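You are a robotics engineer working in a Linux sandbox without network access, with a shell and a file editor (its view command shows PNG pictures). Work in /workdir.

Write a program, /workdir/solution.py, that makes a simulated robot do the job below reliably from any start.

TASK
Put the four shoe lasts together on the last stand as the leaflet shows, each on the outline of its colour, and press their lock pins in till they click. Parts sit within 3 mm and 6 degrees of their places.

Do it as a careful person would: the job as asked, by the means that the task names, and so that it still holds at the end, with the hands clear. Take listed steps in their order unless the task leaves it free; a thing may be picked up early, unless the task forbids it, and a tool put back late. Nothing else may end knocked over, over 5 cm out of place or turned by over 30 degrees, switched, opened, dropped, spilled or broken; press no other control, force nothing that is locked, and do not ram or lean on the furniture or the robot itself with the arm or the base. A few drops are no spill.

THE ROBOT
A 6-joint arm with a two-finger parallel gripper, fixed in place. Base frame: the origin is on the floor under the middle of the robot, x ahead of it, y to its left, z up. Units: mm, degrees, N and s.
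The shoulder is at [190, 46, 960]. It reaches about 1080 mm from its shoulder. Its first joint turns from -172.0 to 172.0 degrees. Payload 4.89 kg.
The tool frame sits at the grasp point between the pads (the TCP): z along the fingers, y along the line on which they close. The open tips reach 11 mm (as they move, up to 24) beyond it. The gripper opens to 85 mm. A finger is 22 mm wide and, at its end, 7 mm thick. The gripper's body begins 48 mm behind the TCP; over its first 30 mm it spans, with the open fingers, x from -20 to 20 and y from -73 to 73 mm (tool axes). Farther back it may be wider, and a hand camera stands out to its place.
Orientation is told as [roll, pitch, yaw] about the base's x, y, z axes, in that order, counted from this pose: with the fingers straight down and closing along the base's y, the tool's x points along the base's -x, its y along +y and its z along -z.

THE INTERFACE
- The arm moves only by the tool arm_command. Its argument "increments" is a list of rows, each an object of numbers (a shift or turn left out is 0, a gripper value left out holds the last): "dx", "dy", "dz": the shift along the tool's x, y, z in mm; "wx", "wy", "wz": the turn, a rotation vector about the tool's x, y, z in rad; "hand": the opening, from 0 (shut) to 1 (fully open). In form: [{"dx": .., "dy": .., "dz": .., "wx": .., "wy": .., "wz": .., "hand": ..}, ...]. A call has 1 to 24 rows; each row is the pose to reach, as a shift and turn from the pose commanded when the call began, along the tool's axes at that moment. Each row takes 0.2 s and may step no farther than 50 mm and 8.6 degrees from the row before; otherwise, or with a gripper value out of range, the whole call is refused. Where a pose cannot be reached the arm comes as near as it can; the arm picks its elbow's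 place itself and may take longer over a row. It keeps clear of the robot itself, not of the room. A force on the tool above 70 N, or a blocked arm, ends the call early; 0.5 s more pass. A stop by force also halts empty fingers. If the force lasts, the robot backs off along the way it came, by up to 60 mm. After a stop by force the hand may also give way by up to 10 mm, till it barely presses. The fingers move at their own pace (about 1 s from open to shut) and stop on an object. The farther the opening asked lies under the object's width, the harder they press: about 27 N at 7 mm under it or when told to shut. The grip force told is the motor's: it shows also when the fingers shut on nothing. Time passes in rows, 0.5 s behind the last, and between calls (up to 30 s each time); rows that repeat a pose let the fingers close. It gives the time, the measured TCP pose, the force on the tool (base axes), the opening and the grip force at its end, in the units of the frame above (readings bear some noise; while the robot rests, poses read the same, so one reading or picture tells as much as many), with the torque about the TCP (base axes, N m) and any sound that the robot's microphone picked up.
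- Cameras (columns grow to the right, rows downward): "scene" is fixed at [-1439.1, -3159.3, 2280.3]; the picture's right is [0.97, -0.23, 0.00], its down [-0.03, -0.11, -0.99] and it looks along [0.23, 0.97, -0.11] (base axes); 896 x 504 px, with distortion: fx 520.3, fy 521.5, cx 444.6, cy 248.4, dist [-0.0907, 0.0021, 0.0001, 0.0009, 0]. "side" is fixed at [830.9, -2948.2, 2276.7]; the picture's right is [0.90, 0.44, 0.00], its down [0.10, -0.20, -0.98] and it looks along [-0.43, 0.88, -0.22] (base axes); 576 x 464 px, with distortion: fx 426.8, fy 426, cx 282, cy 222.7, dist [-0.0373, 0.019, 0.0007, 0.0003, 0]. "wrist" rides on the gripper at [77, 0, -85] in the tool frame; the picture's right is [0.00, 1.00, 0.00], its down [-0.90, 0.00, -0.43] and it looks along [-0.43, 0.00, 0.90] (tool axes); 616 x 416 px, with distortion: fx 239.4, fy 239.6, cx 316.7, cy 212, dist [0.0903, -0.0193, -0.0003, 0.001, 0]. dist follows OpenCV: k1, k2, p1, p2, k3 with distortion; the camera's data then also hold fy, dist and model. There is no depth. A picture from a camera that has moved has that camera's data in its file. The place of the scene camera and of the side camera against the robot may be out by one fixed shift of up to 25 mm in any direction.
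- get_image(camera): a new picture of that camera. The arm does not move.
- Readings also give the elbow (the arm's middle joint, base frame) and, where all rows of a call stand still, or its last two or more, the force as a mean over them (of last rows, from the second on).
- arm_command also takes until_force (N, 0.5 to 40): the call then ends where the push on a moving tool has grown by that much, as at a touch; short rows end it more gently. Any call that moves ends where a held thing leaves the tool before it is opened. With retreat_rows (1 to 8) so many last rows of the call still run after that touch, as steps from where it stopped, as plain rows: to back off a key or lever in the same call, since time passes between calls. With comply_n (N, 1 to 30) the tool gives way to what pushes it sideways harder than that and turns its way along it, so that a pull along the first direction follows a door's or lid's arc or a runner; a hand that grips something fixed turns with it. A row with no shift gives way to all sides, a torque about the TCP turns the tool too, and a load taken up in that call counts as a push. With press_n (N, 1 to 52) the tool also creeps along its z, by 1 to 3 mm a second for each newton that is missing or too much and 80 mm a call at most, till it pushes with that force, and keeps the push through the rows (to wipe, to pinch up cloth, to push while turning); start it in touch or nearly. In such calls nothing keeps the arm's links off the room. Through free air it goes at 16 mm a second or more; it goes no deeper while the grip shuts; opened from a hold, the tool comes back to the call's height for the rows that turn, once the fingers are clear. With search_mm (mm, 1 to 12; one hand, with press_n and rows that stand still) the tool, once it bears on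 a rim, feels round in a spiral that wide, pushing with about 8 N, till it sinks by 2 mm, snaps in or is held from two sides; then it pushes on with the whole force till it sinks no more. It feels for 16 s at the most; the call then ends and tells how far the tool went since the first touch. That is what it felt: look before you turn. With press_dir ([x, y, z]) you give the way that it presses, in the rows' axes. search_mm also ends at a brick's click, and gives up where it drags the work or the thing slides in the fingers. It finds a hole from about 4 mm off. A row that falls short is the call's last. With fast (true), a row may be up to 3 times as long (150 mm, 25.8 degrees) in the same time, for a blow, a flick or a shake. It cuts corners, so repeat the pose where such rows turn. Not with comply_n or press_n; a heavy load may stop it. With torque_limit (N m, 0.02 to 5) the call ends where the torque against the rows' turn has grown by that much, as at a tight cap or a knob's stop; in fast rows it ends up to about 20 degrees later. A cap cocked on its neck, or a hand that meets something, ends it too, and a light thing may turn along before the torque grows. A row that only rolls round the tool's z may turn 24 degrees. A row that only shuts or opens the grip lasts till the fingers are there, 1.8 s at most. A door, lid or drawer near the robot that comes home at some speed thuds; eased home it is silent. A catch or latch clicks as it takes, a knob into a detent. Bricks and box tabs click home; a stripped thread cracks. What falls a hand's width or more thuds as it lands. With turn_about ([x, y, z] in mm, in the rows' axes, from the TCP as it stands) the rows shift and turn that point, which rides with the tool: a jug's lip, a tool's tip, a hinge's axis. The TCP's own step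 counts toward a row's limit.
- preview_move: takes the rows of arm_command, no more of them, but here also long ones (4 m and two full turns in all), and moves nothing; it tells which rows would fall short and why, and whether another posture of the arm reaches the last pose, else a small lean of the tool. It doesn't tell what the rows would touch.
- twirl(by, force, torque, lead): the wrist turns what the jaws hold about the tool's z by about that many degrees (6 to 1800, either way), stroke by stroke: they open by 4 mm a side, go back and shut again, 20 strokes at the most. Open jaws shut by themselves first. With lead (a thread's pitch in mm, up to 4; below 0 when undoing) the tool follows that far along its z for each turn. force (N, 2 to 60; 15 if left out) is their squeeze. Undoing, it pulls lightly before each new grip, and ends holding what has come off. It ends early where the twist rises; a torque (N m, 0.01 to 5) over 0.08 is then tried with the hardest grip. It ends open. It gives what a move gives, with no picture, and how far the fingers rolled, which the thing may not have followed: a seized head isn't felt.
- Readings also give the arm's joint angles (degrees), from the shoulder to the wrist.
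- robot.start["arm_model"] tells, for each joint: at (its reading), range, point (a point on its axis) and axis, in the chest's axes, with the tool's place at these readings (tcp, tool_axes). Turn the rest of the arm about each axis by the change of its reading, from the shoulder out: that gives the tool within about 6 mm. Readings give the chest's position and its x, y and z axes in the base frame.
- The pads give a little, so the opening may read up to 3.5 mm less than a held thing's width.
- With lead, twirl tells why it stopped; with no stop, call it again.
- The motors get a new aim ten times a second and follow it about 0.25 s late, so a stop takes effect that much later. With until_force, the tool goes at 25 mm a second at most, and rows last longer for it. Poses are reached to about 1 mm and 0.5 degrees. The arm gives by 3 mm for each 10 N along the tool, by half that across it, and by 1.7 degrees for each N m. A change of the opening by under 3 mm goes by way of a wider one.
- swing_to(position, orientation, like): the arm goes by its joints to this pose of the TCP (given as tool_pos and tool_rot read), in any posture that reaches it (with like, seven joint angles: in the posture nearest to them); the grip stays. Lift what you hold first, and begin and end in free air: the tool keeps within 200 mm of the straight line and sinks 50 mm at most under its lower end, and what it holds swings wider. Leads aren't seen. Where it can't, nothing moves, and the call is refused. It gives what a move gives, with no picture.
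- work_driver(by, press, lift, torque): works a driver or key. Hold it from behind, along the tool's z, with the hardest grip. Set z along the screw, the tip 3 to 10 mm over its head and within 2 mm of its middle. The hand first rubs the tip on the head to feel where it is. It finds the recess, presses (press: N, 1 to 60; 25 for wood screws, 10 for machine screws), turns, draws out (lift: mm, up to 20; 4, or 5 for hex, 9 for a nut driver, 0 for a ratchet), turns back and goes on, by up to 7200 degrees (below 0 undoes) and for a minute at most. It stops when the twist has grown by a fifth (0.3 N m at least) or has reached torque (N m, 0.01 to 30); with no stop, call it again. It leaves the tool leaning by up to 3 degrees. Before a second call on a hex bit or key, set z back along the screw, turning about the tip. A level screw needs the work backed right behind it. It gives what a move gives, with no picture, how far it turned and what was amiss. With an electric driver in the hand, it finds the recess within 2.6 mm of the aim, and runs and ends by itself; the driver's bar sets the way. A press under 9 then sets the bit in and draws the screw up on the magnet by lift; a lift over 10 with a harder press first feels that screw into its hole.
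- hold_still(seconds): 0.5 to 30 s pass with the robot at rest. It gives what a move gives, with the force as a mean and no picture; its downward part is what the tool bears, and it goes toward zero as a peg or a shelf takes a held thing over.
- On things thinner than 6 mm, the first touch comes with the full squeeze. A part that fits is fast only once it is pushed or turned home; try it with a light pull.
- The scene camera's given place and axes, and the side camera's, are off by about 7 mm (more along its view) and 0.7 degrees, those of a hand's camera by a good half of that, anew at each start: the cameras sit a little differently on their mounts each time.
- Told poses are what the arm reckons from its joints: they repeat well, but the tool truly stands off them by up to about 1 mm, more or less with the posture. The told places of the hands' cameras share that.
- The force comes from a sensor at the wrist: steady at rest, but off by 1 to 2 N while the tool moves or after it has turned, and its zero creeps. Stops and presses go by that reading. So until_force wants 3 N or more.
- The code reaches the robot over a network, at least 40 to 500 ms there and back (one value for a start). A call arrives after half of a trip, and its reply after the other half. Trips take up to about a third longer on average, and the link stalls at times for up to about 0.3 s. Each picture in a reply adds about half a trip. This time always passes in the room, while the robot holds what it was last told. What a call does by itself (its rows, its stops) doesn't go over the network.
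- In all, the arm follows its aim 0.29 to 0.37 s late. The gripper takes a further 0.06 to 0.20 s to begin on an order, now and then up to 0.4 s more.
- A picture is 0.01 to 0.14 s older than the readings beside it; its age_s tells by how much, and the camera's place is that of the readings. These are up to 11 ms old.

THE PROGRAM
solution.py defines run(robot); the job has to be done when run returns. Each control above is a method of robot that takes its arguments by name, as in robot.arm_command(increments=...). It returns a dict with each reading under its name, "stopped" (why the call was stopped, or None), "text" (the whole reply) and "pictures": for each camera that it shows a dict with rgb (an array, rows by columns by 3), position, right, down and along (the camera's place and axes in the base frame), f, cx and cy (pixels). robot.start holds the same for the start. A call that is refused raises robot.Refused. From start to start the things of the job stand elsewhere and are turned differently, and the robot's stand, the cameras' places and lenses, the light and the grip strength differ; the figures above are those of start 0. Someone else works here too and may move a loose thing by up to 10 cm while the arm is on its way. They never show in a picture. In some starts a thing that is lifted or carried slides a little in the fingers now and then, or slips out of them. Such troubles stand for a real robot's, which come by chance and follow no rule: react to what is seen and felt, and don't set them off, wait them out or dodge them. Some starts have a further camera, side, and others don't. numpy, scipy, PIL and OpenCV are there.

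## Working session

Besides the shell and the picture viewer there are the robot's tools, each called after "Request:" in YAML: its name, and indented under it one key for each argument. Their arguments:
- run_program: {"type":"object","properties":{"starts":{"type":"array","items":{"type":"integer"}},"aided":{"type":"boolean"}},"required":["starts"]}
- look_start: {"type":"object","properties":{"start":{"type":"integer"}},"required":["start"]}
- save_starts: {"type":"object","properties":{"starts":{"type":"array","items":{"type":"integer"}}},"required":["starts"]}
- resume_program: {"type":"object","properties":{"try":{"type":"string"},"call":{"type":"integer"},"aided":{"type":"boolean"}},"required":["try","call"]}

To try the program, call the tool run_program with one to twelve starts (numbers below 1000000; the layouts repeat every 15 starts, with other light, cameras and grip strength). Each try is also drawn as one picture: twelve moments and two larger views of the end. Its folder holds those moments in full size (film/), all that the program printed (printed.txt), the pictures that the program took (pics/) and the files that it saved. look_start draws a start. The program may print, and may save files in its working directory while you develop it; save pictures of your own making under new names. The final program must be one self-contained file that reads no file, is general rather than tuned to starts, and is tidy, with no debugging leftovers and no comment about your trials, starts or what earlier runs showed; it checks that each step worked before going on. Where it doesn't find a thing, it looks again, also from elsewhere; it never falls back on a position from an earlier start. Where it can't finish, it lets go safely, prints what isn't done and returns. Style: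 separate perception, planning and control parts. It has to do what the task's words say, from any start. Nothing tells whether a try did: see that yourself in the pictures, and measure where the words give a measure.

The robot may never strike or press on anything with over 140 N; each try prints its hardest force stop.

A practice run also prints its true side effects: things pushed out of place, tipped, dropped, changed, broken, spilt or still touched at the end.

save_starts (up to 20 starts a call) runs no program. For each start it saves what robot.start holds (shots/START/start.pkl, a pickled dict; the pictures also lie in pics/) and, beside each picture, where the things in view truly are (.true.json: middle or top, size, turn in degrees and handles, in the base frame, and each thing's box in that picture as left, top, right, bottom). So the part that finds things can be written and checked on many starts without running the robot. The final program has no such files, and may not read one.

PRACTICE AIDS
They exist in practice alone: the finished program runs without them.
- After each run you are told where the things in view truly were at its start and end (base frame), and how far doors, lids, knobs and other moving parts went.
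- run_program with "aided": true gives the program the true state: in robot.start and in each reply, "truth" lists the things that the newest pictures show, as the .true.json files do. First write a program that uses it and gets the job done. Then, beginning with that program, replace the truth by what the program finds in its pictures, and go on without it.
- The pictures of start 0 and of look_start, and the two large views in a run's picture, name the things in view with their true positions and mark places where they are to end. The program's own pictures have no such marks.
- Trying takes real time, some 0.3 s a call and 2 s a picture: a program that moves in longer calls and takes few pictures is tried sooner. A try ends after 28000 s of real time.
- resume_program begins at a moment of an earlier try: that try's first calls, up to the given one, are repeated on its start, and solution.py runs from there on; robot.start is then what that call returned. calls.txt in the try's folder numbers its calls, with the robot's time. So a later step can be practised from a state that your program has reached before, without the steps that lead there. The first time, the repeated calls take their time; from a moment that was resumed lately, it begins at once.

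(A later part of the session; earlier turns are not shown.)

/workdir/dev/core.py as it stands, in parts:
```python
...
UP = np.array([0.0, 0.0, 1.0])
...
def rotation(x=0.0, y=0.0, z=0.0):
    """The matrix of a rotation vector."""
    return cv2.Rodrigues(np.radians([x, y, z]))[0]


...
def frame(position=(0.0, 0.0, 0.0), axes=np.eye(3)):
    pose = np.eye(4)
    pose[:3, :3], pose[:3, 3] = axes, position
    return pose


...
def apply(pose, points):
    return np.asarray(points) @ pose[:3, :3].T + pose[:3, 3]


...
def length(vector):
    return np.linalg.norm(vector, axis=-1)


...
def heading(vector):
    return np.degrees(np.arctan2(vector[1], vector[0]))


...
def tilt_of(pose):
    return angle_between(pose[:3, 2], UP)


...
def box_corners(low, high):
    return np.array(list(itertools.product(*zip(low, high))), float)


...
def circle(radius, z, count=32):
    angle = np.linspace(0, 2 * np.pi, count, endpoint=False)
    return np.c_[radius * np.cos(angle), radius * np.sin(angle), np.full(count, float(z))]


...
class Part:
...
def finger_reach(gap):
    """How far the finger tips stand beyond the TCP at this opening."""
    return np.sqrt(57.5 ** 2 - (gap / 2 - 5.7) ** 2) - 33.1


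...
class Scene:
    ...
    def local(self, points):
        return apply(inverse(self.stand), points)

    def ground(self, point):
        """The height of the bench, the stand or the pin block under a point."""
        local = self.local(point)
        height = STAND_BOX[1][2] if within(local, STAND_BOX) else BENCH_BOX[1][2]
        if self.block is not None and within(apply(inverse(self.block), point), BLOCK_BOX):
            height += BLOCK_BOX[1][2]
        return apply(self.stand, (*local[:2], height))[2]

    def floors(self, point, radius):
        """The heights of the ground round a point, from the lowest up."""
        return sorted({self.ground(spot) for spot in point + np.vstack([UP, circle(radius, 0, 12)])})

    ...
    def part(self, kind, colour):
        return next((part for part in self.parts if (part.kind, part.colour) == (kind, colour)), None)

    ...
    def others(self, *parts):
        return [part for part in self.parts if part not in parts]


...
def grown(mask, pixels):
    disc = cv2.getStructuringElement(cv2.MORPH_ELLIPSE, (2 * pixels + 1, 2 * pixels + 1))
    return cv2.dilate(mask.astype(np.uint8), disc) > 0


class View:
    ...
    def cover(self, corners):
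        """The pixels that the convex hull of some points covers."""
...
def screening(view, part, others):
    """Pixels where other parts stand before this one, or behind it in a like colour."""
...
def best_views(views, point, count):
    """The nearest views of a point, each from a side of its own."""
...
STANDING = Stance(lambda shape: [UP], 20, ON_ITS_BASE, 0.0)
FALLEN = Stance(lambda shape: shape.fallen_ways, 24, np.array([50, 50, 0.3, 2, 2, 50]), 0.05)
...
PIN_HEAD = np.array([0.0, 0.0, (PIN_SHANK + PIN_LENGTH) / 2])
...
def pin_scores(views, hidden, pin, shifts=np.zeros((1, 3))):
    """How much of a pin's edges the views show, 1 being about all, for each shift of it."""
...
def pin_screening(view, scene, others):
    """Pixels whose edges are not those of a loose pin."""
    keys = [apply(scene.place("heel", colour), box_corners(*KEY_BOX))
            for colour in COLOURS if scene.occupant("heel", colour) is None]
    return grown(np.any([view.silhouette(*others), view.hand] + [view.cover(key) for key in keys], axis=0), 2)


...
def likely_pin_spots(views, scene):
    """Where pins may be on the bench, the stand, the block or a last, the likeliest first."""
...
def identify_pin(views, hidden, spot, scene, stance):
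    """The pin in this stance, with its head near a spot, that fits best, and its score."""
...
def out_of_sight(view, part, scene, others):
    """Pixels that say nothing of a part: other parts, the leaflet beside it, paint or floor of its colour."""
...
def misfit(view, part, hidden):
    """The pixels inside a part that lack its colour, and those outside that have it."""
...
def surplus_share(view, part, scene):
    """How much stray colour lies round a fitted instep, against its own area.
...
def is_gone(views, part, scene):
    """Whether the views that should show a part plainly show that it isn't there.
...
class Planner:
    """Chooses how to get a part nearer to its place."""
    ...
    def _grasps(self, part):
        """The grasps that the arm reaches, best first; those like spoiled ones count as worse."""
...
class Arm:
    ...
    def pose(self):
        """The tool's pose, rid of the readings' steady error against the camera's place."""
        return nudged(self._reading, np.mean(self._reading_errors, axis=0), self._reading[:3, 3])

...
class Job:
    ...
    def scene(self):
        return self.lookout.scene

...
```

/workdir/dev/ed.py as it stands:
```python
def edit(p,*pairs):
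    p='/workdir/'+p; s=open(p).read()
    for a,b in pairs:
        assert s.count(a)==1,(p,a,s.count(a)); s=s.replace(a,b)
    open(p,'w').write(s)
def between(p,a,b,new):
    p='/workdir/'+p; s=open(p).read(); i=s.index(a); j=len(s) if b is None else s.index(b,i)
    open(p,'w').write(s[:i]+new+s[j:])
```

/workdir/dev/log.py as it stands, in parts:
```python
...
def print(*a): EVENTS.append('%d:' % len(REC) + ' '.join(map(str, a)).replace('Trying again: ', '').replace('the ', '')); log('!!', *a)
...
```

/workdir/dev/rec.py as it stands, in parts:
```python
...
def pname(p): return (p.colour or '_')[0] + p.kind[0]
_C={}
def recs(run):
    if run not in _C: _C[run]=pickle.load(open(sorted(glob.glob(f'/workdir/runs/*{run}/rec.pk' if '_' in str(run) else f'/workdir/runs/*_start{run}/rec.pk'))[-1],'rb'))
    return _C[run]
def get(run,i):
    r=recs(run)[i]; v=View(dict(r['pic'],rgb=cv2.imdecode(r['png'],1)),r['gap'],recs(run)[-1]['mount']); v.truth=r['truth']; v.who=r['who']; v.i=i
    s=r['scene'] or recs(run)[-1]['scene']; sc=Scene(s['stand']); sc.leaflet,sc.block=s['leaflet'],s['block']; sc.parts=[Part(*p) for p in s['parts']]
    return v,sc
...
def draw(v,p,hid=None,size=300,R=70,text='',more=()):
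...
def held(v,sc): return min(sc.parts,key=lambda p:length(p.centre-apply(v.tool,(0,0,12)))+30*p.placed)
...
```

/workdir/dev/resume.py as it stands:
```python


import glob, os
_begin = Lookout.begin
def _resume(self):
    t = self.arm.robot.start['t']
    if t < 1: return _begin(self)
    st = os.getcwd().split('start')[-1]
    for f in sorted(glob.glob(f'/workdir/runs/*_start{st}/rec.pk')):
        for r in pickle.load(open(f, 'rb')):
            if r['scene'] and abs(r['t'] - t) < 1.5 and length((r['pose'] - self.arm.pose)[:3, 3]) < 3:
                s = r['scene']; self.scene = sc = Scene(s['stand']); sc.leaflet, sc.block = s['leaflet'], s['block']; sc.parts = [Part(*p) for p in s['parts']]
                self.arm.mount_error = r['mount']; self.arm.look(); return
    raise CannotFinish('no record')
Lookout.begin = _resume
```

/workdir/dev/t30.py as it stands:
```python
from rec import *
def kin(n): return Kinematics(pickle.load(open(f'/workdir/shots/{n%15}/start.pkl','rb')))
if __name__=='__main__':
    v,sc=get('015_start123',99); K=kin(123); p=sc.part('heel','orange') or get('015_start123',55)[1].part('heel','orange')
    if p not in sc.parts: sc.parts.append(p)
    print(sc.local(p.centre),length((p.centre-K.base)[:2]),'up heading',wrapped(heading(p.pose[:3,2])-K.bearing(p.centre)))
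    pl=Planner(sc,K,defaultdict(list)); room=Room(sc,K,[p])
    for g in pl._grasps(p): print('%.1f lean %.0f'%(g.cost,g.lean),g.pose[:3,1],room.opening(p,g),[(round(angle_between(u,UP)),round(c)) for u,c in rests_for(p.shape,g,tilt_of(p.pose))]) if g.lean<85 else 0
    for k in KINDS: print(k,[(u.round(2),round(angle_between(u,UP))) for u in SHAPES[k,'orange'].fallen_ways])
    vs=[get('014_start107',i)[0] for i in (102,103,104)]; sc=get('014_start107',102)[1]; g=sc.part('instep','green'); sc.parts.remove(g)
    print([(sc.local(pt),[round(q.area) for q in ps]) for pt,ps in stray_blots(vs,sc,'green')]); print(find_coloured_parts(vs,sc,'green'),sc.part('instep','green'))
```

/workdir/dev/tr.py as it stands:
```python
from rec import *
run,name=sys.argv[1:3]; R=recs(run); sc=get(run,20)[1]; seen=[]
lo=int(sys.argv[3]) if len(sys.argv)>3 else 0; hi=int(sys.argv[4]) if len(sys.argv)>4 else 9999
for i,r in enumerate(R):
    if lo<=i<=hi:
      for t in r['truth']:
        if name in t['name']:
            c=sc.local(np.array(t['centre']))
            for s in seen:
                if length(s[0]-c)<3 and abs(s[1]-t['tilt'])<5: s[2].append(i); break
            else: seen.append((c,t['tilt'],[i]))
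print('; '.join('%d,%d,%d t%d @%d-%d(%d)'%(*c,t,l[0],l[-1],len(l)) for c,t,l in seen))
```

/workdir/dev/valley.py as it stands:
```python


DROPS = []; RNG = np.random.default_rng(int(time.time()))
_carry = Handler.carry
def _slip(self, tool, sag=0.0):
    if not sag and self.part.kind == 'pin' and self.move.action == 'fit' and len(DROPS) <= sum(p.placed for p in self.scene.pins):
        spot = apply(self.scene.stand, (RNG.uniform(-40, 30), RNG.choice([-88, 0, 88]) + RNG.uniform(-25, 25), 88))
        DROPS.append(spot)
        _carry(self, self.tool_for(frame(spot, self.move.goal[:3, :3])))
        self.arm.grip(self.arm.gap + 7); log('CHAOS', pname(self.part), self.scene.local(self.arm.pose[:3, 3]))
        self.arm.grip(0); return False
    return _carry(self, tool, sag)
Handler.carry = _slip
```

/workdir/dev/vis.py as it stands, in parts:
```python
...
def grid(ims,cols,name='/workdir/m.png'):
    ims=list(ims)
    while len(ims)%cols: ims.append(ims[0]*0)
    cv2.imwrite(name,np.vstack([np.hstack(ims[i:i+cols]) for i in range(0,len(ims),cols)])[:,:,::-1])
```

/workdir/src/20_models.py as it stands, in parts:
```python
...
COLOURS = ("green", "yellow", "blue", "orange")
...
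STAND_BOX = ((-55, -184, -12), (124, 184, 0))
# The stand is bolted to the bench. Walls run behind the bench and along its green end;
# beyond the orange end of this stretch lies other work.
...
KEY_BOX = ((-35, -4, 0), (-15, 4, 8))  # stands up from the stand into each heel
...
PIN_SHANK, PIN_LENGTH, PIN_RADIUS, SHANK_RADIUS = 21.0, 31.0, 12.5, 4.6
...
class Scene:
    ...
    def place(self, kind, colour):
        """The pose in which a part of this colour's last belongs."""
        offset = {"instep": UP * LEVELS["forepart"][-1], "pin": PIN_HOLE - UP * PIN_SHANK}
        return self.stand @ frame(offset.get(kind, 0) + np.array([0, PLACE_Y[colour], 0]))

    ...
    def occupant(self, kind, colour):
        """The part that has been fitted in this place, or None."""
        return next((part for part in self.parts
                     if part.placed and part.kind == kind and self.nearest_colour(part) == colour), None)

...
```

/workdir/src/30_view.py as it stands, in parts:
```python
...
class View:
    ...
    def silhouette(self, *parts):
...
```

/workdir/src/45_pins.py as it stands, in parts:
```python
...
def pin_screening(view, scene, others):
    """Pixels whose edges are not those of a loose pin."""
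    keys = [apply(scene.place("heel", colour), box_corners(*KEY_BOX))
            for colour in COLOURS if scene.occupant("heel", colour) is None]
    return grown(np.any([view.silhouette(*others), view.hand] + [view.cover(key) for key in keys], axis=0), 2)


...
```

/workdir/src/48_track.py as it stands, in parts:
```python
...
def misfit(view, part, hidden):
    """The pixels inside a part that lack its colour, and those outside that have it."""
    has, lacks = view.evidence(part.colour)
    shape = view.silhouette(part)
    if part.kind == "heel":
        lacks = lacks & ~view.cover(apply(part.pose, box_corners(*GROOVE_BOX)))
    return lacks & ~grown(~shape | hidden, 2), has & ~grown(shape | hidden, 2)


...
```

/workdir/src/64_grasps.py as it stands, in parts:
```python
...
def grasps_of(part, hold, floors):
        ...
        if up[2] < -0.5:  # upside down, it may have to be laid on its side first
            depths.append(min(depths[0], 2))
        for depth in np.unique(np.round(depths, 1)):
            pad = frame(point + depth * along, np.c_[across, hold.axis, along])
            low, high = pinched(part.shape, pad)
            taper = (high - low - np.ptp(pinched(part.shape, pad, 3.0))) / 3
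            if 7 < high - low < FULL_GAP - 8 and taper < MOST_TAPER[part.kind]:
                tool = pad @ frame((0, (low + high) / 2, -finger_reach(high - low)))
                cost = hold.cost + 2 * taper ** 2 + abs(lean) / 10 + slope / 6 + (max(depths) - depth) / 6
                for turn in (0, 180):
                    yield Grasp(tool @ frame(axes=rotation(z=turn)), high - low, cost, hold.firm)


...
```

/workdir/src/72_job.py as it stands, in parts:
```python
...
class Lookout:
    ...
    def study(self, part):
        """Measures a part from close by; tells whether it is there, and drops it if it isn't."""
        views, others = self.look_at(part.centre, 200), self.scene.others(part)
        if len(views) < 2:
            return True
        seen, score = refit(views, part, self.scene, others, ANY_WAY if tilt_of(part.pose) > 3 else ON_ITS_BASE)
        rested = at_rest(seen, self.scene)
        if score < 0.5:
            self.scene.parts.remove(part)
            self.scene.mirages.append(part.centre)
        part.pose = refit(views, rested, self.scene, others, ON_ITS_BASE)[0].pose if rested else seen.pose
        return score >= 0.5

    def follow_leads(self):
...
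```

```bash
cd /workdir/dev; for s in 910004 133; do python ev.py $s | cut -c1-1100; python tr.py $s "lock pin" | cut -c1-700; echo; done
```

```text
3:U16 3:FIT _p(198,-173,10 t0 l0) lose yf[0,0,-1 t0/0] "has been moved." 13:U16 13:FIT _p(-115,-51,10 t0 l0) "has been moved." 
17:FIT _p(56,-200,10 t0 l0) DROP@-4,8,134 lose _p[110,60,-102 t0/0] "of the fingers." 24:U16 _p/179 24:FIT _p(-115,-51,10 t0 l0) press _p -0.6 
32:FIT _p(198,-173,10 t0 l0) "has been moved." 39:FIT _p(198,-173,10 t0 l0) DROP@8,90,134 lose _p[-42,91,-90 t180/0] "of the fingers." 43:U15 _p/179 46:U15 _p/179 49:U15 _p/179 52:U15 _p/179 61:U15 _p/179 64:U15 _p/179 67:U15 _p/179 70:U15 _p/179 79:U15 _p/179 
79:FIT _p(-69,111,10 t0 l0) press _p -0.3 81:PARK _p(49,-1,8 t180 l142) lose _p[132,-254,62 t0/90] 88:U15 _p/89 91:U15 _p/89 94:U15 _p/89 97:U15 _p/89 103:U15 _p/89 106:U15 _p/89 109:U15 _p/89 112:U15 _p/89 115:U15 _p/89 
115:FIT _p(122,-295,0 t90 l36) DROP@98,-125,87 lose _p[-37,156,-64 t90/65] "of the fingers." 119:U14 122:U14 125:U14 128:U14 137:U14 143:U15 _p/89 146:U15 _p/89 152:U16 _p/89 _p/68 
152:FIT _p(38,-327,0 t90 l36) lose _p[-1,0,-10 t90/90] "of the fingers." 156:U15 _p/68 159:U15 _p/68 162:U15 _p/68 165:U15 _p/68 174:U15 _p/68 180:U16 _p/68 _p/68 
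180:FIT _p(38,-337,0 t69 l22) lose _p[20,-158,-55 t0/29] "of the fingers." 184:U15 _p/68 187:U15 _p/68 190:U15 _p/68 193:U15 _p/68 199:U15 _p/68 202:U15 _p/68 202:U15 _p/68 205:U15 _p/68 211:U15 _p/68 
211:RAKE _p(-13,84,12 t69 l69) lose _p[-90,0,-1 t67/69] 218:U15 _p/179 221:U15 _p/179 224:U15 _p/179 227:U15 _p/179 236:U15 _p/179 239:U15 _p/179 245:U15 _p/179 248:U15 _p/179 251:U15 _p/179 
251:PARK _p(-88,76,-4 t180 l142) lose _p[180,172,62 t0/90] 258:U15 _p/90 261:U15 _p/90 264:U15 _p/90 267:U15 _p/90 276:U15 _p/90 279:U15 _p/90 279:U15 _p/90 282:U15 _p/90 285:U15 _p/90 
285:FIT _p(170,300,0 t90 l44) lose _p[-49,-61,-69 t90/70] "of the fingers." 292:U15 _p/179 295:U15 _p/179 298:U15 _p/179 301:U15 _p/179 307:U15 _p/179 310:U15 _p/179 310:U15 _p/179 313:U15 _p/179 316:U15 _p/179 
316:PARK _p(195,265,-4 t180 l134) lose _p[-32,39,2 t180/90] 323:U15 _p/89 326:U15 _p/89 329:U15 _p/89 332:U15 _p/89 341:U15 _p/89 344:U15 _p/89 347:U15 _p/89 350:U15 _p/89 353:U15 _p/89 
353:FIT _p(172,301,0 t90 l44) press _p -0.2 364:U15 367:U15 370:U15 370:U15 373:U15 379:U15 382:U15 382:U15 385:U15 388:U15 397:U15 400:U15 403:U15 406:U15 409:U15 418:U15 421:U15 427:U15 427:U15 430:U15 "fitted: green pin." 
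205,-175,2 t0 @0-40(23); -68,110,2 t0 @0-80(60); 57,-200,2 t0 @0-18(14); -113,-51,2 t0 @1-25(22); 49,-1,14 t180 @19-82(49); -16,-44,67 t0 @26-31(6); -16,-44,62 t0 @34-429(200); -6,85,8 t67 @41-212(65); -16,131,67 t0 @81-81(1); -16,131,62 t0 @82-429(184); 117,-300,0 t90 @83-116(25); 46,-327,0 t90 @118-153(23); 40,-330,-3 t68 @154-181(20); -141,-617,0 t90 @184-430(59); -87,75,2 t180 @213-252(28); 166,304,0 t90 @253-354(45); 195,264,2 t180 @287-317(20); -16,43,67 t0 @355-355(1); -16,43,62 t0 @356-429(40)

3:U16 3:FIT _p(61,-252,10 t0 l0) DROP@-4,4,134 lose _p[56,-41,-101 t0/0] "of the fingers." 10:U16 _p/89 10:FIT _p(251,76,10 t0 l0) press _p -0.9 
12:FIT _p(15,-332,10 t0 l0) DROP@19,-12,133 lose _p[-176,-12,-106 t0/0] "of the fingers." 19:U16 _p/89 _p/179 19:FIT _p(-60,44,10 t0 l0) press _p -0.7 
21:PARK _p(17,-9,8 t180 l170) lose _p[42,-250,60 t0/180] 28:U16 _p/89 _p/179 28:PARK _p(24,-293,-4 t180 l134) lose _p[89,-65,2 t180/90] 35:U16 _p/89 _p/89 
35:FIT _p(120,-355,0 t90 l44) DROP@-8,81,129 lose _p[9,108,-39 t0/0] "of the fingers." 42:U16 _p/89 _p/68 42:PARK _p(82,3,12 t90 l100) lose _p[34,-250,62 t0/90] 49:U16 _p/68 _p/84 
49:FIT _p(24,-292,0 t85 l39) press _p -0.7 51:RAKE _p(74,95,12 t69 l69) lose _p[60,0,0 t67/69] 58:U16 _p/30 58:FIT _p(127,108,8 t31 l19) DROP@21,-87,134 lose _p[-179,-83,-106 t0/0] "of the fingers." 65:U16 _p/68 
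65:PARK _p(-8,-88,12 t69 l68) lose _p[35,-162,65 t0/69] 72:U16 _p/68 72:FIT _p(24,-295,0 t69 l22) press _p -0.7 77:U16 77:SQUARE gf(41,-131,10 t0 l0) 
77:SQUARE gi(16,-132,37 t0 l0) 77:SQUARE yf(43,-43,10 t0 l0) 77:SQUARE yi(17,-44,37 t0 l0) 77:SQUARE bf(46,45,10 t0 l0) 77:SQUARE bi(19,44,37 t0 l0) 
77:SQUARE of(48,133,10 t0 l0) 77:SQUARE oi(20,132,37 t0 l0) 80:U16 "pins have clicked." 
15,-332,2 t0 @0-13(8); 61,-252,2 t0 @0-4(4); 251,74,2 t0 @0-11(9); -60,44,2 t0 @0-20(15); 88,5,12 t90 @5-43(28); -17,44,67 t0 @12-12(1); 17,-9,14 t180 @14-22(9); -17,44,62 t0 @14-80(38); -17,-43,67 t0 @21-21(1); -17,-43,62 t0 @22-80(33); 24,-292,2 t180 @23-29(7); 113,-354,0 t90 @30-36(7); 79,91,8 t67 @37-52(9); 17,-292,0 t90 @44-50(7); -17,-131,65 t1 @51-51(1); 129,110,2 t35 @53-59(7); -17,-131,62 t0 @58-80(19); -9,-81,8 t67 @60-66(7); 17,-294,-3 t68 @67-73(7); -17,132,66 t1 @74-74(1); -17,132,62 t0 @75-80(6)
```

```bash
cd /workdir/dev; export OMP_NUM_THREADS=1; for n in 152 180 285; do grep -B3 -A11 "LOOK $n " ../runs/022_start910004/log.txt | grep -v "travel\|come_down<carry_out<adv" | cut -c1-175; done; python rec.py held 022_start910004 152 180 285 353; cp ../m.png ../m2.png;  python rec.py raw 022_start910004 3 13 32; grep -A3 "LOOK 13 \|LOOK 32 " ../runs/022_start910004/log.txt | cut -c1-150
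```

```text
  LOOK 151 _views_from<look_at<study<update
  LOOK 152 _views_from<look_at<study<update
  refit study<update<follow_leads _p score 0.57 [ 0.6 -0.  -0.9  3.3  0.3  1.9] TRUE-me [-0.8  0.4 -0.5] yaw -0 tilt 67/67
  refit study<update<follow_leads _p score 0.50 [-0.6  0.  -0.   0.  -0.  -3. ] TRUE-me [-0.2  0.5 -1.4] yaw -0 tilt 67/69
UPDATE 6.0s 16 gf* gi* yi* bi* bf* oi* of* _p* _p* gh* yh* bh* oh* yf* _p/89 _p/68 [array([ -46., -176.,  -12.]), array([118., 178., -12.]), array([-46., 176., -12.]), array([
MOVE fit _p [  38.2 -327.2    0.5] tilt 90 cost 11.5 lean 36 width 25.0 gap 40 axis [0. 1. 0.] tip [-0.8  0.  27.1]
  LOOK 153 take_aim<carry_out<advance
  refit take_aim<carry_out<advance _p score 0.85 [ 0.1  0.5  0.  -0.  -0.   0.1] TRUE-me [-0.9 -0.3 -0.4] yaw 0 tilt 90/90
    lower<come_down<carry_out t2191 [  14.  -327.9   15.7] short [ 0.1  0.   0.4  0.2 -0.   0.1] F [-0.1 -0.2 -0.1] gap 40.0 0.1   
  LOOK 179 _views_from<look_at<study<update
  LOOK 180 _views_from<look_at<study<update
  refit study<update<follow_leads _p score 0.69 [-0.1  0.   0.1 -1.  -3.3 -0.3] TRUE-me [-0.6 -0.1 -0.7] yaw -0 tilt 68/66
  refit study<update<follow_leads _p score 0.70 [-0.3 -0.4 -0.   0.  -0.   3.2] TRUE-me [-0.3  0.3 -1.4] yaw -0 tilt 68/69
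UPDATE 1.4s 16 gf* gi* yi* bi* bf* oi* of* _p* _p* gh* yh* bh* oh* yf* _p/68 _p/68 [array([118., 178., -12.]), array([ 116., -178.,  -12.]), array([ -48., -178.,  -12.]), arra
MOVE fit _p [  38.2 -336.9    0.1] tilt 69 cost 8.1 lean 22 width 25.0 gap 40 axis [ 0. -1.  0.] tip [ 0.6 -0.  24.4]
  LOOK 181 take_aim<carry_out<advance
  refit take_aim<carry_out<advance _p score 0.86 [ 0.5  1.4  0.   0.  -0.   0.8] TRUE-me [-0.8 -1.1 -1.4] yaw -0 tilt 68/69
    lower<come_down<carry_out t2382 [  32.7 -357.    16.3] short [-0.3  0.2 -0.5 -0.4  0.1 -0. ] F [-0.3  0.5 -0.1] gap 40.5 0.1   
  LOOK 284 _views_from<look_at<follow_leads<recover
  LOOK 285 _views_from<look_at<follow_leads<recover
UPDATE 16.2s 15 gf* gi* yi* bi* bf* oi* of* _p* _p* gh* yh* bh* oh* yf* _p/90 [array([-46., 178., -12.]), array([ -22., -151.,   68.]), array([ 182., -108.,  -12.]), array([ 2
MOVE fit _p [170.2 300.5   0.4] tilt 90 cost 11.3 lean 44 width 25.0 gap 40 axis [ 0. -1.  0.] tip [ 0.1 -0.  25.9]
  LOOK 286 take_aim<carry_out<advance
  refit take_aim<carry_out<advance _p score 0.96 [ 0.2  0.5  0.   0.   0.  -0.3] TRUE-me [-1.1  1.  -0.3] yaw -0 tilt 90/90
    lower<come_down<carry_out t3264 [183.1 283.9  16.8] short [ 0.1  0.1 -0.1 -0.  -0.4 -0.2] F [-0.4  0.2 -0.3] gap 40.5 0.1   
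    grip<grip<fit<carry_out t3265 [183.2 283.9  16.8] short [-0.1 -0.   0.   0.   0.   0.3] F [ 0.3  0.3 -0.1] gap 24.8 25.4   
    carry<_slip<carry_over t3267 [132.6 228.6  94.2] short [ -79.7 -175.   122.   -64.4  -28.9   26.9] F [-0.1 -0.1  0.3] gap 0.0 17.7 row 9: the held thing left the tool;   
  LOOK 13 _views_from<look_at<follow_leads<recover
UPDATE 3.1s 16 gf* gi* yi* bi* bf* oi* of* _p _p _p _p gh* yh* bh* oh* yf* [array([ 67. , -42.9,   6. ])]
MOVE fit _p [-115.   -51.1   10.5] tilt 0 cost 0.8 lean 0 width 25.0 gap 40 axis [0.7 0.7 0. ] tip [-0.  0. 22.]
    travel<carry_out<advance t1007 [-115.4  -51.5  119.2] short [ 0.5  0.4  0.2  0.1 -0.1 -0.1] F [ 0.3 -0.2  0.3] gap 85.3 0.0   
--
  LOOK 32 _views_from<look_at<verify<fit
    travel<press t1165 [-15.7 -44.1 167.3] short [-1.   0.1  0.3 -0.   0.1  0. ] F [-0.1 -0.8  0.1] gap 0.0 21.2   
    grip<press<press_home t1166 [-15.7 -44.  167.3] short [ 0.  -0.1  0.   0.   0.   0. ] F [ 0.  -0.8  0. ] gap 0.0 20.3   
    press<press_home t1168 [-17.1 -44.2 137.1] short [ 0.4  0.2 -0.  -0.   0.1  0. ] F [-0.1 -0.5  0.4] gap 0.0 20.6   
```

View /workdir/m2.png

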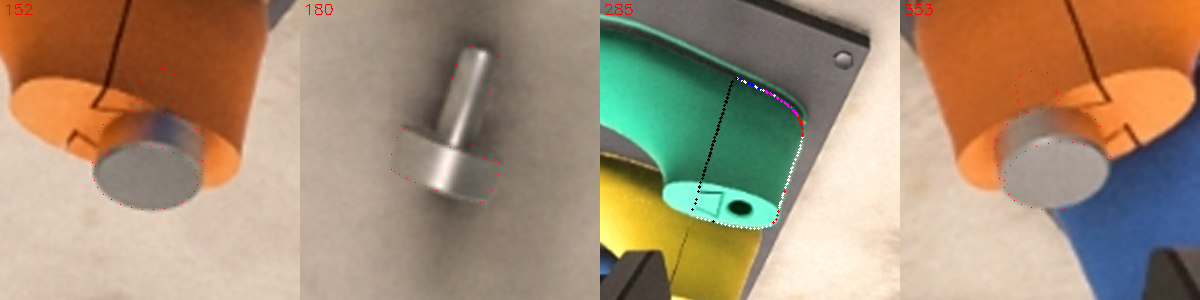

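View /workdir/m.png

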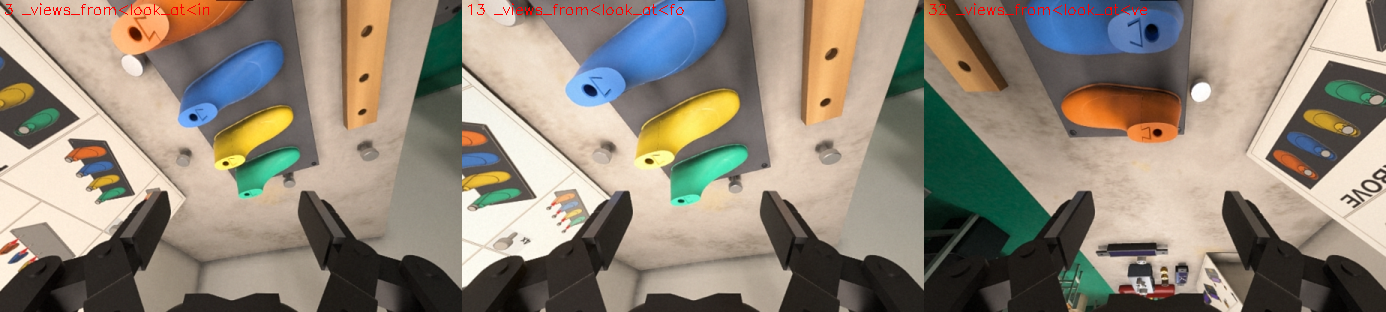

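```bash
cd /workdir/dev; export OMP_NUM_THREADS=1; for n in 153 181 354; do grep -A9 "LOOK $n " ../runs/022_start910004/log.txt | grep "grip<grip\|carry<" | cut -c1-175; done; echo; grep -h "left the tool" ../runs/0{1,2}*/log.txt -B3 | grep -o "^MOVE [a-z]* [a-z_]*\|row [0-9]*: the held" | tr '\n' ' ' | sed 's/: the held//g'; python - <<'E'
from rec import *
ims=[]
for i in (4,14,33,26):
    v,sc=get('022_start910004',i)
    for p in sc.parts:
        if is_gone([v],p,sc):
            hid=out_of_sight(v,p,sc,[o for o in sc.others(p) if o.colour!=p.colour]); l=misfit(v,p,hid)[0] if p.kind!='pin' else hid*False
            print(i,pname(p),l.sum()/(v.silhouette(p)&~hid).sum(),surplus_share(v,p,sc),v.rgb[l].mean(0))
            ims.append(draw(v,p,hid)); r=v.rgb; v.rgb=r.copy(); v.rgb[l]=(255,0,255); ims.append(draw(v,p,hid)); v.rgb=r
grid(ims[:6],6)
E
sed -n '/def tint/,/def cover/p' ../src/30_view.py | head -60
```

```text
    grip<grip<fit<carry_out t2192 [  13.9 -327.9   16.2] short [ 0.1 -0.   0.5  0.   0.1 -0. ] F [0.5 0.2 1.4] gap 23.7 26.0   
    carry<_slip<carry_over t2193 [  13.8 -327.9   26.2] short [-97.7 202.   -4.5  -1.9  89.9  -6.8] F [ 0.1 -0.3  0.3] gap 0.0 21.2 row 3: the held thing left the tool;   
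    grip<grip<fit<carry_out t2383 [  32.7 -357.1   16.5] short [0.  0.1 0.2 0.  0.  0. ] F [-0.3  0.4  0.5] gap 24.8 25.9   
    carry<_slip<carry_over t2387 [  -3.9 -213.7  146.7] short [ 24.4  76.7 -27.8 -27.7  -8.2 -30.5] F [-0.3 -1.5  0.3] gap 0.0 19.1 row 17: the held thing left the tool; thud 
    grip<grip<fit<carry_out t3805 [185.4 285.6  17.1] short [0.  0.  0.1 0.  0.  0. ] F [ 0.1 -0.2  0.3] gap 24.8 25.5   
    carry<_slip<carry_over t3809 [-27.8  55.4 131.2] short [-0.8  0.6 -0.  -0.   0.  -0.1] F [ 0.7 -1.7 -0.9] gap 24.8 25.7   

row 9 row 5 row 8 row 9 row 9 row 10 row 10 row 9 row 13 row 13 row 13 row 1 row 16 row 11 row 3 row 4 row 3 row 3 row 3 row 5 row 3 row 6 row 4 row 12 row 7 row 8 row 11 row 15 row 13 row 3 row 3 row 13 row 8 row 8 row 12 row 13 row 11 row 12 row 10 row 20 row 9 row 23 row 8 row 21 row 1 row 16 row 20 row 24 row 21 row 8 row 15 row 3 row 17 row 9 4 yi 0.1324472960586618 0.0 [252.3 252.6 213.3]
4 yf 0.1492398386596339 0.0 [252.4 252.8 212.4]
14 oh 0.07233581164807931 0.0 [242.6 228.2 194.2]
33 yi 0.14126641183313943 0.0 [244.  244.5 212.7]
33 yf 0.1882321618743344 0.0 [243.8 244.2 211.3]
26 oi 0.043000244319569995 0.0 [254.4 235.5 171.2]
26 oh 0.048153034300791556 0.0 [253.7 234.8 171.3]
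    def tint(self, colour, pixels=None):
        """The chroma along a colour's hue and across it, everywhere or at some pixels."""
        chroma = self.chroma if pixels is None else sample(self.chroma, pixels)
        turned = chroma @ rotation(z=HUE[colour])[:2, :2].astype(np.float32)
        return turned[..., 0], turned[..., 1]

    def colour_mask(self, colour):
        along, across = (cv2.blur(channel, (3, 3)) for channel in self.tint(colour))
        strong = (0.13 * self.grey < along) & (along < 0.68 * self.grey) if colour == "wood" \
            else along > 10 + 0.22 * self.grey
        return strong & (np.abs(across) < np.tan(np.radians(HUE_SPREAD[colour])) * along)

    def evidence(self, colour):
        """The pixels that plainly have a colour, and those that plainly lack it."""
        if colour not in self._evidence:
            along, across = (cv2.blur(channel, (3, 3)) for channel in self.tint(colour))
            unlike = (along < 0.1 * self.grey) | (np.abs(across) > 0.7 * along + 4)
            self._evidence[colour] = self.colour_mask(colour), unlike & (self.grey > 45)
        return self._evidence[colour]

    @cached_property
    def coloured(self):
        """The pixels well inside anything that has a last's colour."""
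        return ~grown(~np.any([self.evidence(colour)[0] for colour in COLOURS], axis=0), 2)

    @cached_property
    def edge_field(self):
        """Each pixel's edge as a vector of at most 1 that points along twice its normal's angle."""
        shade = np.log(cv2.GaussianBlur(self.grey, (0, 0), 0.7) + 25)
        dx, dy = (cv2.Scharr(shade, cv2.CV_32F, *order) / 32 for order in ((1, 0), (0, 1)))
        power = dx * dx + dy * dy
        floor = 0.02 ** 2 + 0.5 * cv2.GaussianBlur(power, (0, 0), 2.0)
        return np.dstack([dx * dx - dy * dy, 2 * dx * dy]) / (power + floor)[..., None]

    def cover(self, corners):
```

View /workdir/m.png

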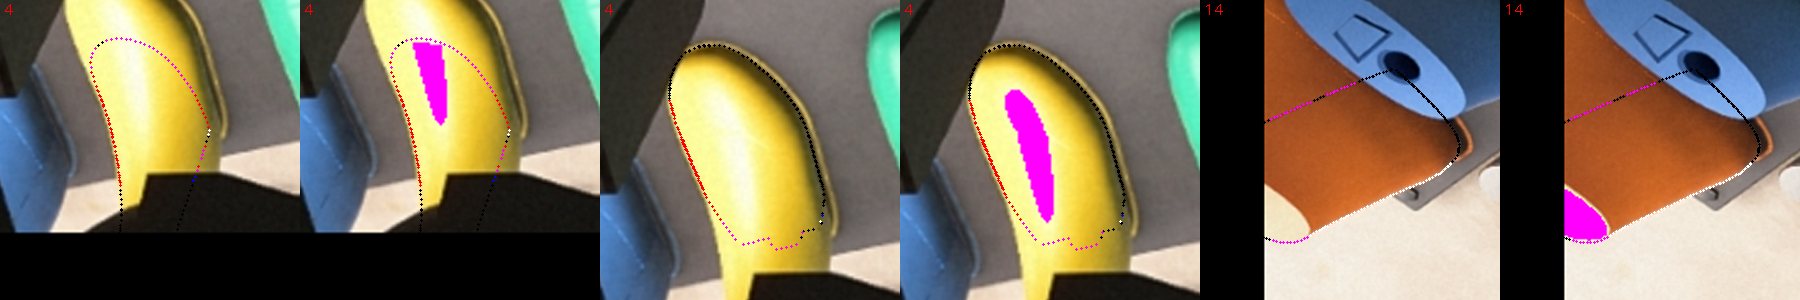

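```bash
cd /workdir/dev; export OMP_NUM_THREADS=1; python - <<'E'
from t30 import *
K=kin(910004)
for i in (153,181,286):
    v,sc=get('022_start910004',i); p=held(v,sc); pl=Planner(sc,K,defaultdict(list))
    print(i,p.pose[2,:3].round(3).tolist(),apply(p.pose,PIN_HEAD)[2]-sc.ground(p.centre),np.array(sc.floors(p.centre,55))-sc.ground(p.centre),tilt_of(sc.stand))
    print([(round(g.lean),round(g.cost,1),round(float((apply(g.pose,(0,0,finger_reach(g.width)))-PIN_HEAD)@g.pose[:3,2]),1)) for g in pl._grasps(p) if g.firm and g.lean<51][:14])
E
grep -h -A14 "MOVE [a-z]* _p.* tilt \(6\|8\|9\|1[0-9]\)[0-9] " ../runs/01[4-9]*/log.txt ../runs/02*/log.txt | grep "MOVE [a-z]* _p\|grip<grip\|CHAOS\|carry<" | sed 's/MOVE \([a-z]*\) _p.*tilt \([0-9]*\) .*lean \([0-9]*\).*tip \(.*\)/\n\1 t\2 l\3 \4/; s/.*grip<grip.* gap \([0-9.]*\).*/g\1/; s/CHAOS.*/CH/; s/.*carry<.* gap \([0-9.]*\) [0-9.]* \(row [0-9]*\)\?.*/c\1 \2/' | tr '\n' ' ' | sed 's/  */ /g; s/fit/\nfit/g; s/park/\npark/g' | sort | cut -c1-70
```

```text
153 [-0.995, -0.097, 0.0] 12.483178373188593 [0.] 0.0
[(44, np.float64(5.5), 0.3), (44, np.float64(6.3), 0.3), (36, np.float64(6.4), -1.3), (36, np.float64(7.1), -1.3)]
181 [-0.926, 0.095, 0.366] 13.36379571433406 [0.] 0.0
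[(48, np.float64(3.0), 4.0), (48, np.float64(3.2), 4.0), (48, np.float64(3.5), 4.0), (48, np.float64(3.8), 4.0), (38, np.float64(4.0), 4.0), (38, np.float64(4.3), 4.0), (38, np.float64(4.5), 2.7), (30, np.float64(4.8), 2.9), (38, np.float64(4.8), 2.7), (30, np.float64(5.1), 2.9), (30, np.float64(5.3), 1.3), (47, np.float64(5.4), -0.3), (47, np.float64(5.5), -0.3), (22, np.float64(5.6), 1.7)]
286 [-0.995, 0.1, -0.0] 12.399056297553557 [0.] 0.0
[(44, np.float64(5.6), 0.1), (44, np.float64(6.3), 0.1), (36, np.float64(6.7), -1.6), (36, np.float64(7.4), -1.6)]
 
fit t0 l0 [ 0. -0. 22.] 
fit t0 l0 [-0. 0. 22.] 
fit t66 l20 [ 1.4 -0. 22.2] g25.0 c25.0 
fit t66 l20 [ 1.4 -0. 22.3] g24.4 c0.0 row 12 
fit t66 l45 [-2.3 0.6 23.6] g25.2 c25.2 
fit t67 l21 [ 0.4 -0. 24.9] g24.8 c24.8 
fit t67 l21 [ 0.5 -0. 24.7] g24.8 c24.8 
fit t69 l22 [ 0.6 -0. 24.4] g24.8 c0.0 row 17 rake t69 l69 [ -5.9 5.2 
fit t69 l22 [ 0.6 -0. 24.4] g24.8 c24.8 
fit t69 l22 [ 0.6 -0. 24.4] g24.8 c24.8 
fit t69 l30 [ 1.5 -0. 23.4] g24.8 c24.8 
fit t69 l38 [ 0.3 -0.3 26.6] g24.0 CH 
fit t69 l47 [-0.2 0.1 26.2] g24.4 c24.4 
fit t69 l48 [ 2.9 0.8 23.3] g24.4 c24.4 
fit t69 l48 [ 2.9 0.8 23.3] g24.8 c24.8 
fit t85 l39 [-0.7 0. 26.9] g24.1 c24.1 rake t69 l69 [11.8 20.9 38. ] 
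fit t88 l34 [ 0.7 -0. 24.9] g24.4 c24.4 
fit t89 l35 [ 0.9 -0. 24.8] g24.8 c24.8 
fit t90 l36 [-0.8 0. 27.1] g23.7 c0.0 row 3 
fit t90 l36 [-0.9 0. 27.2] g0.0 g40.0 
fit t90 l36 [-0.9 0. 27.2] g24.8 c24.8 
fit t90 l36 [-0.9 0. 27.3] g23.9 c0.0 row 15 CH 
fit t90 l44 [ 0.1 -0. 25.9] g24.8 c0.0 row 9 
fit t90 l44 [ 0.1 -0. 25.9] g24.8 c24.8 
fit t90 l44 [ 0.3 -0. 25.7] g24.3 c24.3 
fit t90 l44 [ 0.3 -0. 25.7] g24.8 c24.8 CH 
park t147 l109 [-1.6 -0.4 26.6] 
park t177 l124 [-1.8 -1.8 8.7] g9.2 c9.2 
park t178 l124 [ 0. -2.5 8.7] g9.2 c9.2 
park t178 l125 [-2.1 1.2 8.7] g9.2 c9.2 
park t178 l140 [ 2.6 1.6 22.3] g0.0 g40.0 
park t178 l178 [ 0.3 -0.1 16.6] g9.2 c9.2 
park t179 l141 [ 2.8 -0. 22.5] g0.0 g40.0 
park t180 l126 [ 2.1 -1.2 8.8] g9.2 c9.2 
park t180 l126 [0. 2.4 8.8] g9.4 c9.4 
park t180 l134 [ 1.9 -1.1 9.1] g9.2 c9.2 
park t180 l134 [1.1 1.9 9.1] g9.2 c9.2 
park t180 l142 [-1.1 0.6 8.6] g9.2 c9.2 
park t180 l142 [0.9 1.6 9.4] g9.2 c9.2 
park t180 l142 [0.9 1.6 9.4] g9.3 c9.3 
park t180 l170 [-0.1 0.5 10. ] g9.2 c9.2 
park t66 l33 [-7.8 -4.5 21. ] g24.4 c24.4 
park t69 l68 [ 2. -0. 25.2] g24.4 c24.4 
park t89 l51 [ 2.9 -0. 23.6] 
park t89 l51 [ 2.9 -0. 23.6] 
park t89 l51 [ 2.9 -0. 23.6] 
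park t89 l51 [ 2.9 -0. 23.7] 
park t89 l51 [ 3. -0. 23.5] 
park t89 l51 [ 3. -0. 23.5] 
park t89 l51 [ 3. -0. 23.5] g24.8 c24.8 
park t89 l51 [-1.8 0.5 27.5] 
park t90 l100 [ 2.9 -0.8 7.5] g9.2 c9.2 
park t90 l80 [ 3.9 -0. 25.3] g24.8 c24.8 
```

```bash
cd /workdir; export OMP_NUM_THREADS=1; python - <<'E'
exec(open('dev/ed.py').read())
edit('src/72_job.py',('''        return score >= 0.5
''','''        if part.kind == "pin":  # being round, it may as well have its y axis level
            part.pose = part.pose @ frame(axes=rotation(z=heading(part.pose[2])))
        return score >= 0.5
'''))
edit('src/64_grasps.py',('''                cost = hold.cost + 2 * taper ** 2 + abs(lean) / 10 + slope / 6 + (max(depths) - depth) / 6
''','''                cost = hold.cost + 2 * taper ** 2 + abs(lean) / 10 + slope / 6
                cost += (max(depths) - depth) / 6 + 3 * max(3 - depth, 0)
'''))
edit('src/48_track.py',('''    if part.kind == "heel":
        lacks = lacks & ~view''','''    lacks = lacks & ~(view.glare & (part.placed or ndimage.binary_fill_holes(has)))
    if part.kind == "heel":
        lacks = lacks & ~view'''),
('"""The pixels inside a part that lack its colour, and those outside that have it."""','"""The pixels inside a part that lack its colour, highlights aside, and those outside that have it."""'))
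edit('src/30_view.py',('''    @cached_property
    def coloured(self):''','''    @cached_property
    def glare(self):
        """The pixels so bright that a colour may be washed out."""
        return cv2.blur(self.rgb, (3, 3)).max(2) > 225

    @cached_property
    def coloured(self):'''))
E
./build.sh dev/log.py dev/resume.py dev/valley.py; cd dev; cat t31.py; cat t29.py; python - <<'E'
from rec import *
run='022_start910004'; ims=[]
for ids,loc in (((41,42,43),(-6,85,0)),((154,155,156),(40,-330,-12))):
    vs=[get(run,i)[0] for i in ids]; sc=get(run,ids[-1])[1]; P=apply(sc.stand,loc)
    spots=likely_pin_spots(vs,sc); print([sc.local(s).round() for s in spots])
    s=min(spots,key=lambda s:length(s-P)); s=s if length(s-P)<25 else P
    probe=Part('pin',None,frame(s)); hid=[pin_screening(v,sc,sc.pins)|screening(v,probe,sc.parts) for v in vs]
    pin,score=identify_pin(vs,hid,s,sc,FALLEN); print(sc.local(pin.centre),tilt_of(pin.pose),score,[pin_scores([v],[h],pin) for v,h in zip(vs,hid)])
    ims+=[draw(v,pin,h,R=35) for v,h in zip(vs,hid)]
grid(ims,6)
E
```

```text
from rec import *
from multiprocessing import Pool
def one(a):
    run,idx=a; vs=[get(run,i)[0] for i in idx]; sc=get(run,idx[-1]+(1 if idx[0]==0 else 0))[1]
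    T=[]
    for v in vs:
        for t in v.truth:
            if 'lock pin' in t['name'] and all(length(np.array(t['centre'])-u[0])>3 for u in T): T.append((np.array(t['centre']),t['tilt']))
    mid=lambda p: apply(p.pose,UP*15.5)
    sc.parts=[p for p in sc.parts if p.kind!='pin' or (idx[0]>0 and any(length(mid(p)-c)<8 for c,_ in T+[(np.array(t['centre']),0) for r in recs(run)[:15] for t in r['truth'] if 'lock' in t['name']]))]
    miss=[(c,t) for c,t in T if all(length(mid(p)-c)>8 for p in sc.pins)]
    t0=time.time(); spots=likely_pin_spots(vs,sc); t1=time.time(); s='%s %d miss %s: '%(run[-3:],idx[0],[('%d,%d,%d t%d'%(*sc.local(c),t)) for c,t in miss] if idx[0] else len(miss))
    for sp in spots:
        f=pin_at(vs,sp,sc)
        s+='- ' if f is None else '%s%.2f '%('OK' if any(length(mid(f[0])-c)<6 and abs(tilt_of(f[0].pose)-t)<15 for c,t in miss) else 'x',f[1])
    return s+'%.1f+%.1fs'%(t1-t0,time.time()-t1)
if __name__=='__main__':
    G=[('016_start900018',range(a,a+3)) for a in (114,118,124,130,143,184,187,246)]+[('016_start900026',range(a,a+3)) for a in (101,104,114,168)]+[('016_start900022',range(a,a+3)) for a in (279,282,286,329,338)]+[('016_start900017',range(a,a+3)) for a in (174,177,180)]+[('014_start105',range(a,a+3)) for a in (15,33,130)]
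    G+=[(r,range(15)) for r in ('014_start105','015_start120','015_start121','015_start123','015_start124','015_start125','015_start126','016_start900022','016_start900026')]
    print('\n'.join(Pool(2).map(one,G)))
from rec import *
import core
for run in sys.argv[1:]:
    R=recs(run); mx=[]
    for i,r in enumerate(R):
        if not r['scene'] or r['who'].startswith(('grip','check_hold')) or len(r['scene']['parts'])<16: continue
        v,sc=get(run,i)
        for p in sc.parts:
            if p.kind=='pin': 
                if is_gone([v],p,sc): print(run[-3:],i,pname(p),'GONE',r['who'][:20],p.placed)
                continue
            if length(p.centre-v.eye)<420 and v.sees(p.centre):
                hid=out_of_sight(v,p,sc,[o for o in sc.others(p) if o.colour!=p.colour])
                if v.sees(p.points,hid).mean()>.5:
                    l=misfit(v,p,hid)[0].sum()/(v.silhouette(p)&~hid).sum(); s=surplus_share(v,p,sc)
                    q=(l+2*s)/(0.04 if p.placed else .2)
                    if q>0.4:
                        t=true_part(v,p); print(run[-3:],i,pname(p)+'*'*p.placed,'%.3f %.3f q%.1f'%(l,s,q),r['who'][:26],t and (t.centre-p.centre))
[array([116., 176., -12.]), array([-46., 176., -12.]), array([176., 108., -12.]), array([ 0., 77., 68.]), array([-27.,  78.,   0.]), array([-11.,  88.,   0.]), array([ 10., 103.,  68.]), array([ 81., 150.,   0.])]
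[-12.9  83.6  11.9] 68.7431541456029 0.5281443926166451 [array([0.9]), array([0.4]), array([0.3])]
[array([ 116., -180.,  -12.]), array([ -50., -180.,  -12.]), array([  36., -338.,  -12.]), array([ -32., -192.,  -12.]), array([  96., -184.,  -12.]), array([  26., -348.,  -12.]), array([ 258., -318.,  -12.]), array([ 262., -224.,  -12.])]
[  39.5 -338.2   -0. ] 66.5819833061759 0.4902553898623873 [array([0.6]), array([0.6]), array([0.3])]
```

View /workdir/m.png

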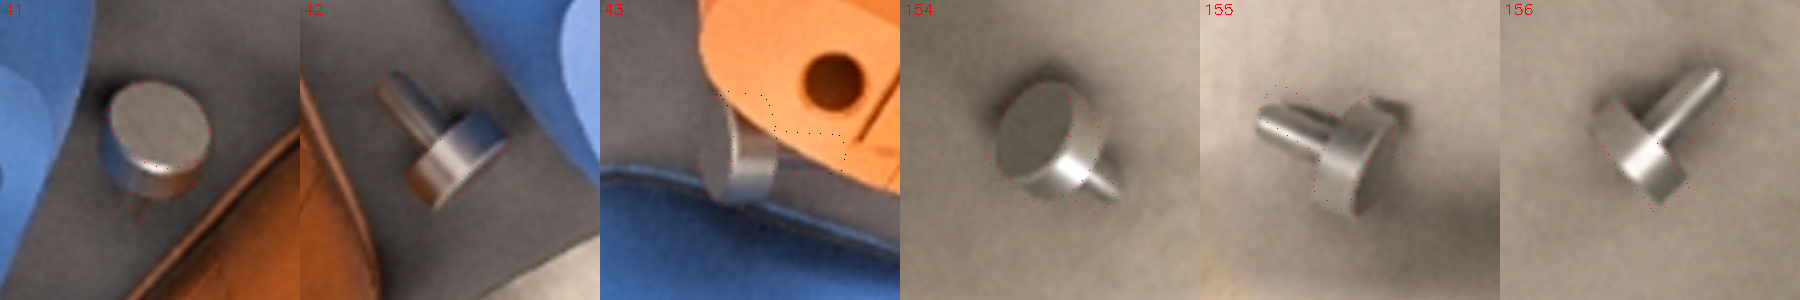

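```bash
cd /workdir; export OMP_NUM_THREADS=1; python - <<'E'
exec(open('dev/ed.py').read())
edit('src/45_pins.py',('''    keys = [apply(scene.place("heel", colour), box_corners(*KEY_BOX))
            for colour in COLOURS if scene.occupant("heel", colour) is None]
    return grown(np.any([view.silhouette(*others), view.hand] + [view.cover(key) for key in keys], axis=0), 2)
''','''    metal = [apply(scene.stand, bolt + circle(5, 0, 8)) for bolt in BOLTS]
    metal += [apply(scene.place("heel", colour), box_corners(*KEY_BOX))
              for colour in COLOURS if scene.occupant("heel", colour) is None]
    return grown(np.any([view.silhouette(*others), view.hand] + [view.cover(solid) for solid in metal], axis=0), 2)
'''))
edit('src/20_models.py',('# The stand is bolted','BOLTS = np.array([(x, y, 1.0) for x in (-47, 116) for y in (-176, 176)])\n# The stand is bolted'))
E
./build.sh dev/log.py dev/resume.py dev/valley.py; cd dev; cat > t36.py <<'E'
from rec import *
import rec
from multiprocessing import Pool
def groups(run):
    R=recs(run); G=[]; i=0
    while i<len(R)-2:
        if all('follow_leads' in R[j]['who'] and R[j]['who'].startswith('_views_from<look_at<follow') for j in range(i,i+3)):
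            if sum(p[0]=='pin' for p in R[i]['scene']['parts'])<4: G.append((run,i))
            i+=3
        else: i+=1
    rec._C.clear(); return G
def one(a):
    run,i=a; vs=[get(run,j)[0] for j in range(i,i+3)]; sc=get(run,i+2)[1]; mid=lambda p: apply(p.pose,UP*15.5)
    for k in list(rec._C):
        if k!=run: del rec._C[k]
    T=[(np.array(t['centre']),t['tilt']) for v in vs for t in v.truth if 'lock pin' in t['name']]
    miss=[(c,t) for c,t in T if all(length(mid(p)-c)>8 for p in sc.pins)]; out=[]
    for n,spot in enumerate(likely_pin_spots(vs,sc)):
        views,probe=best_views(vs,spot+PIN_RADIUS*UP,5),Part('pin',None,frame(spot))
        if sum(length(v.eye-probe.centre)<310 for v in views)<2: continue
        hid=[pin_screening(v,sc,sc.pins)|screening(v,probe,sc.parts) for v in views]
        for k,st in enumerate((STANDING,FALLEN)):
            p,s=identify_pin(views,hid,spot,sc,st)
            lab='OK' if any(length(mid(p)-c)<6 and abs(tilt_of(p.pose)-t)<15 for c,t in miss) else 'near' if any(length(mid(p)-c)<30 for c,t in miss) else 'x'
            out.append((run,i,n,k,lab,s,sc.local(p.centre),tilt_of(p.pose)))
    return out
if __name__=='__main__':
    runs=[f.split('/')[-2] for a in ('016','017','018','022','023') for f in sorted(glob.glob(f'/workdir/runs/{a}*/rec.pk'))]
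    G=sum([g[::max(1,len(g)//14)] for g in map(groups,runs)],[]); print(len(G))
    O=sum(Pool(2).map(one,G),[]); pickle.dump(O,open('pinsc.pk','wb'))
    for k in (0,1):
        for lab in ('OK','near','x'): print(k,lab,np.histogram([o[5] for o in O if o[3]==k and o[4]==lab],[-1,.2,.25,.3,.35,.4,.45,.5,.55,.6,.7,9])[0])
    for o in O:
        if o[4]=='x' and o[5]>.36: print(o[0][-6:],*o[1:5],'%.2f'%o[5],o[6].round(),round(o[7]))
E
timeout 570 python t36.py
```

```text
163
0 OK [ 0  0  0  0  0  0  0  0  0  0 10]
0 near [56  4  2  1  1  1  1  0  1  0  0]
0 x [681   2   2   1   0   0   0   0   0   0   0]
1 OK [ 0  0  0  1  0  5  2  2  3 11 24]
1 near [ 8 11  7  3  3  0  0  0  0  1  1]
1 x [386 148  86  40  14   3   4   0   0   0   0]
900017 180 5 1 x 0.42 [ 59. 186.   0.] 67
900017 260 5 1 x 0.38 [ 281. -509.    0.] 72
900017 515 2 1 x 0.36 [ 190. -117.    0.] 68
900018 168 0 1 x 0.36 [ 182. -105.   19.] 91
900018 200 4 1 x 0.48 [107. 178.   1.] 94
900018 227 7 1 x 0.36 [ 75. -70.  12.] 63
900026 131 1 1 x 0.48 [ 187. -119.    0.] 64
900026 344 2 1 x 0.39 [ 192. -118.    0.] 67
900031 173 5 1 x 0.40 [193. 120.   0.] 64
900031 194 1 1 x 0.40 [ 195. -111.    1.] 97
900031 197 1 1 x 0.37 [ 193. -119.    1.] 67
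900040 181 5 1 x 0.43 [175. 332.  -3.] 178
900040 214 3 1 x 0.38 [175. 334.  -4.] 180
900040 290 4 1 x 0.37 [-24. -44.  77.] 178
900040 334 0 1 x 0.47 [ 107. -178.    0.] 94
art132 112 5 1 x 0.40 [141. 182.  -4.] 178
900022 221 3 1 x 0.46 [-65. 261.  -3.] 177
910004 19 6 1 x 0.40 [-71. 110.  -4.] 175
910004 62 1 1 x 0.37 [182. -97.   0.] 90
910004 126 4 1 x 0.38 [ 276. -206.    0.] 95
910004 283 1 1 x 0.40 [-214. -172.    0.] 96
```

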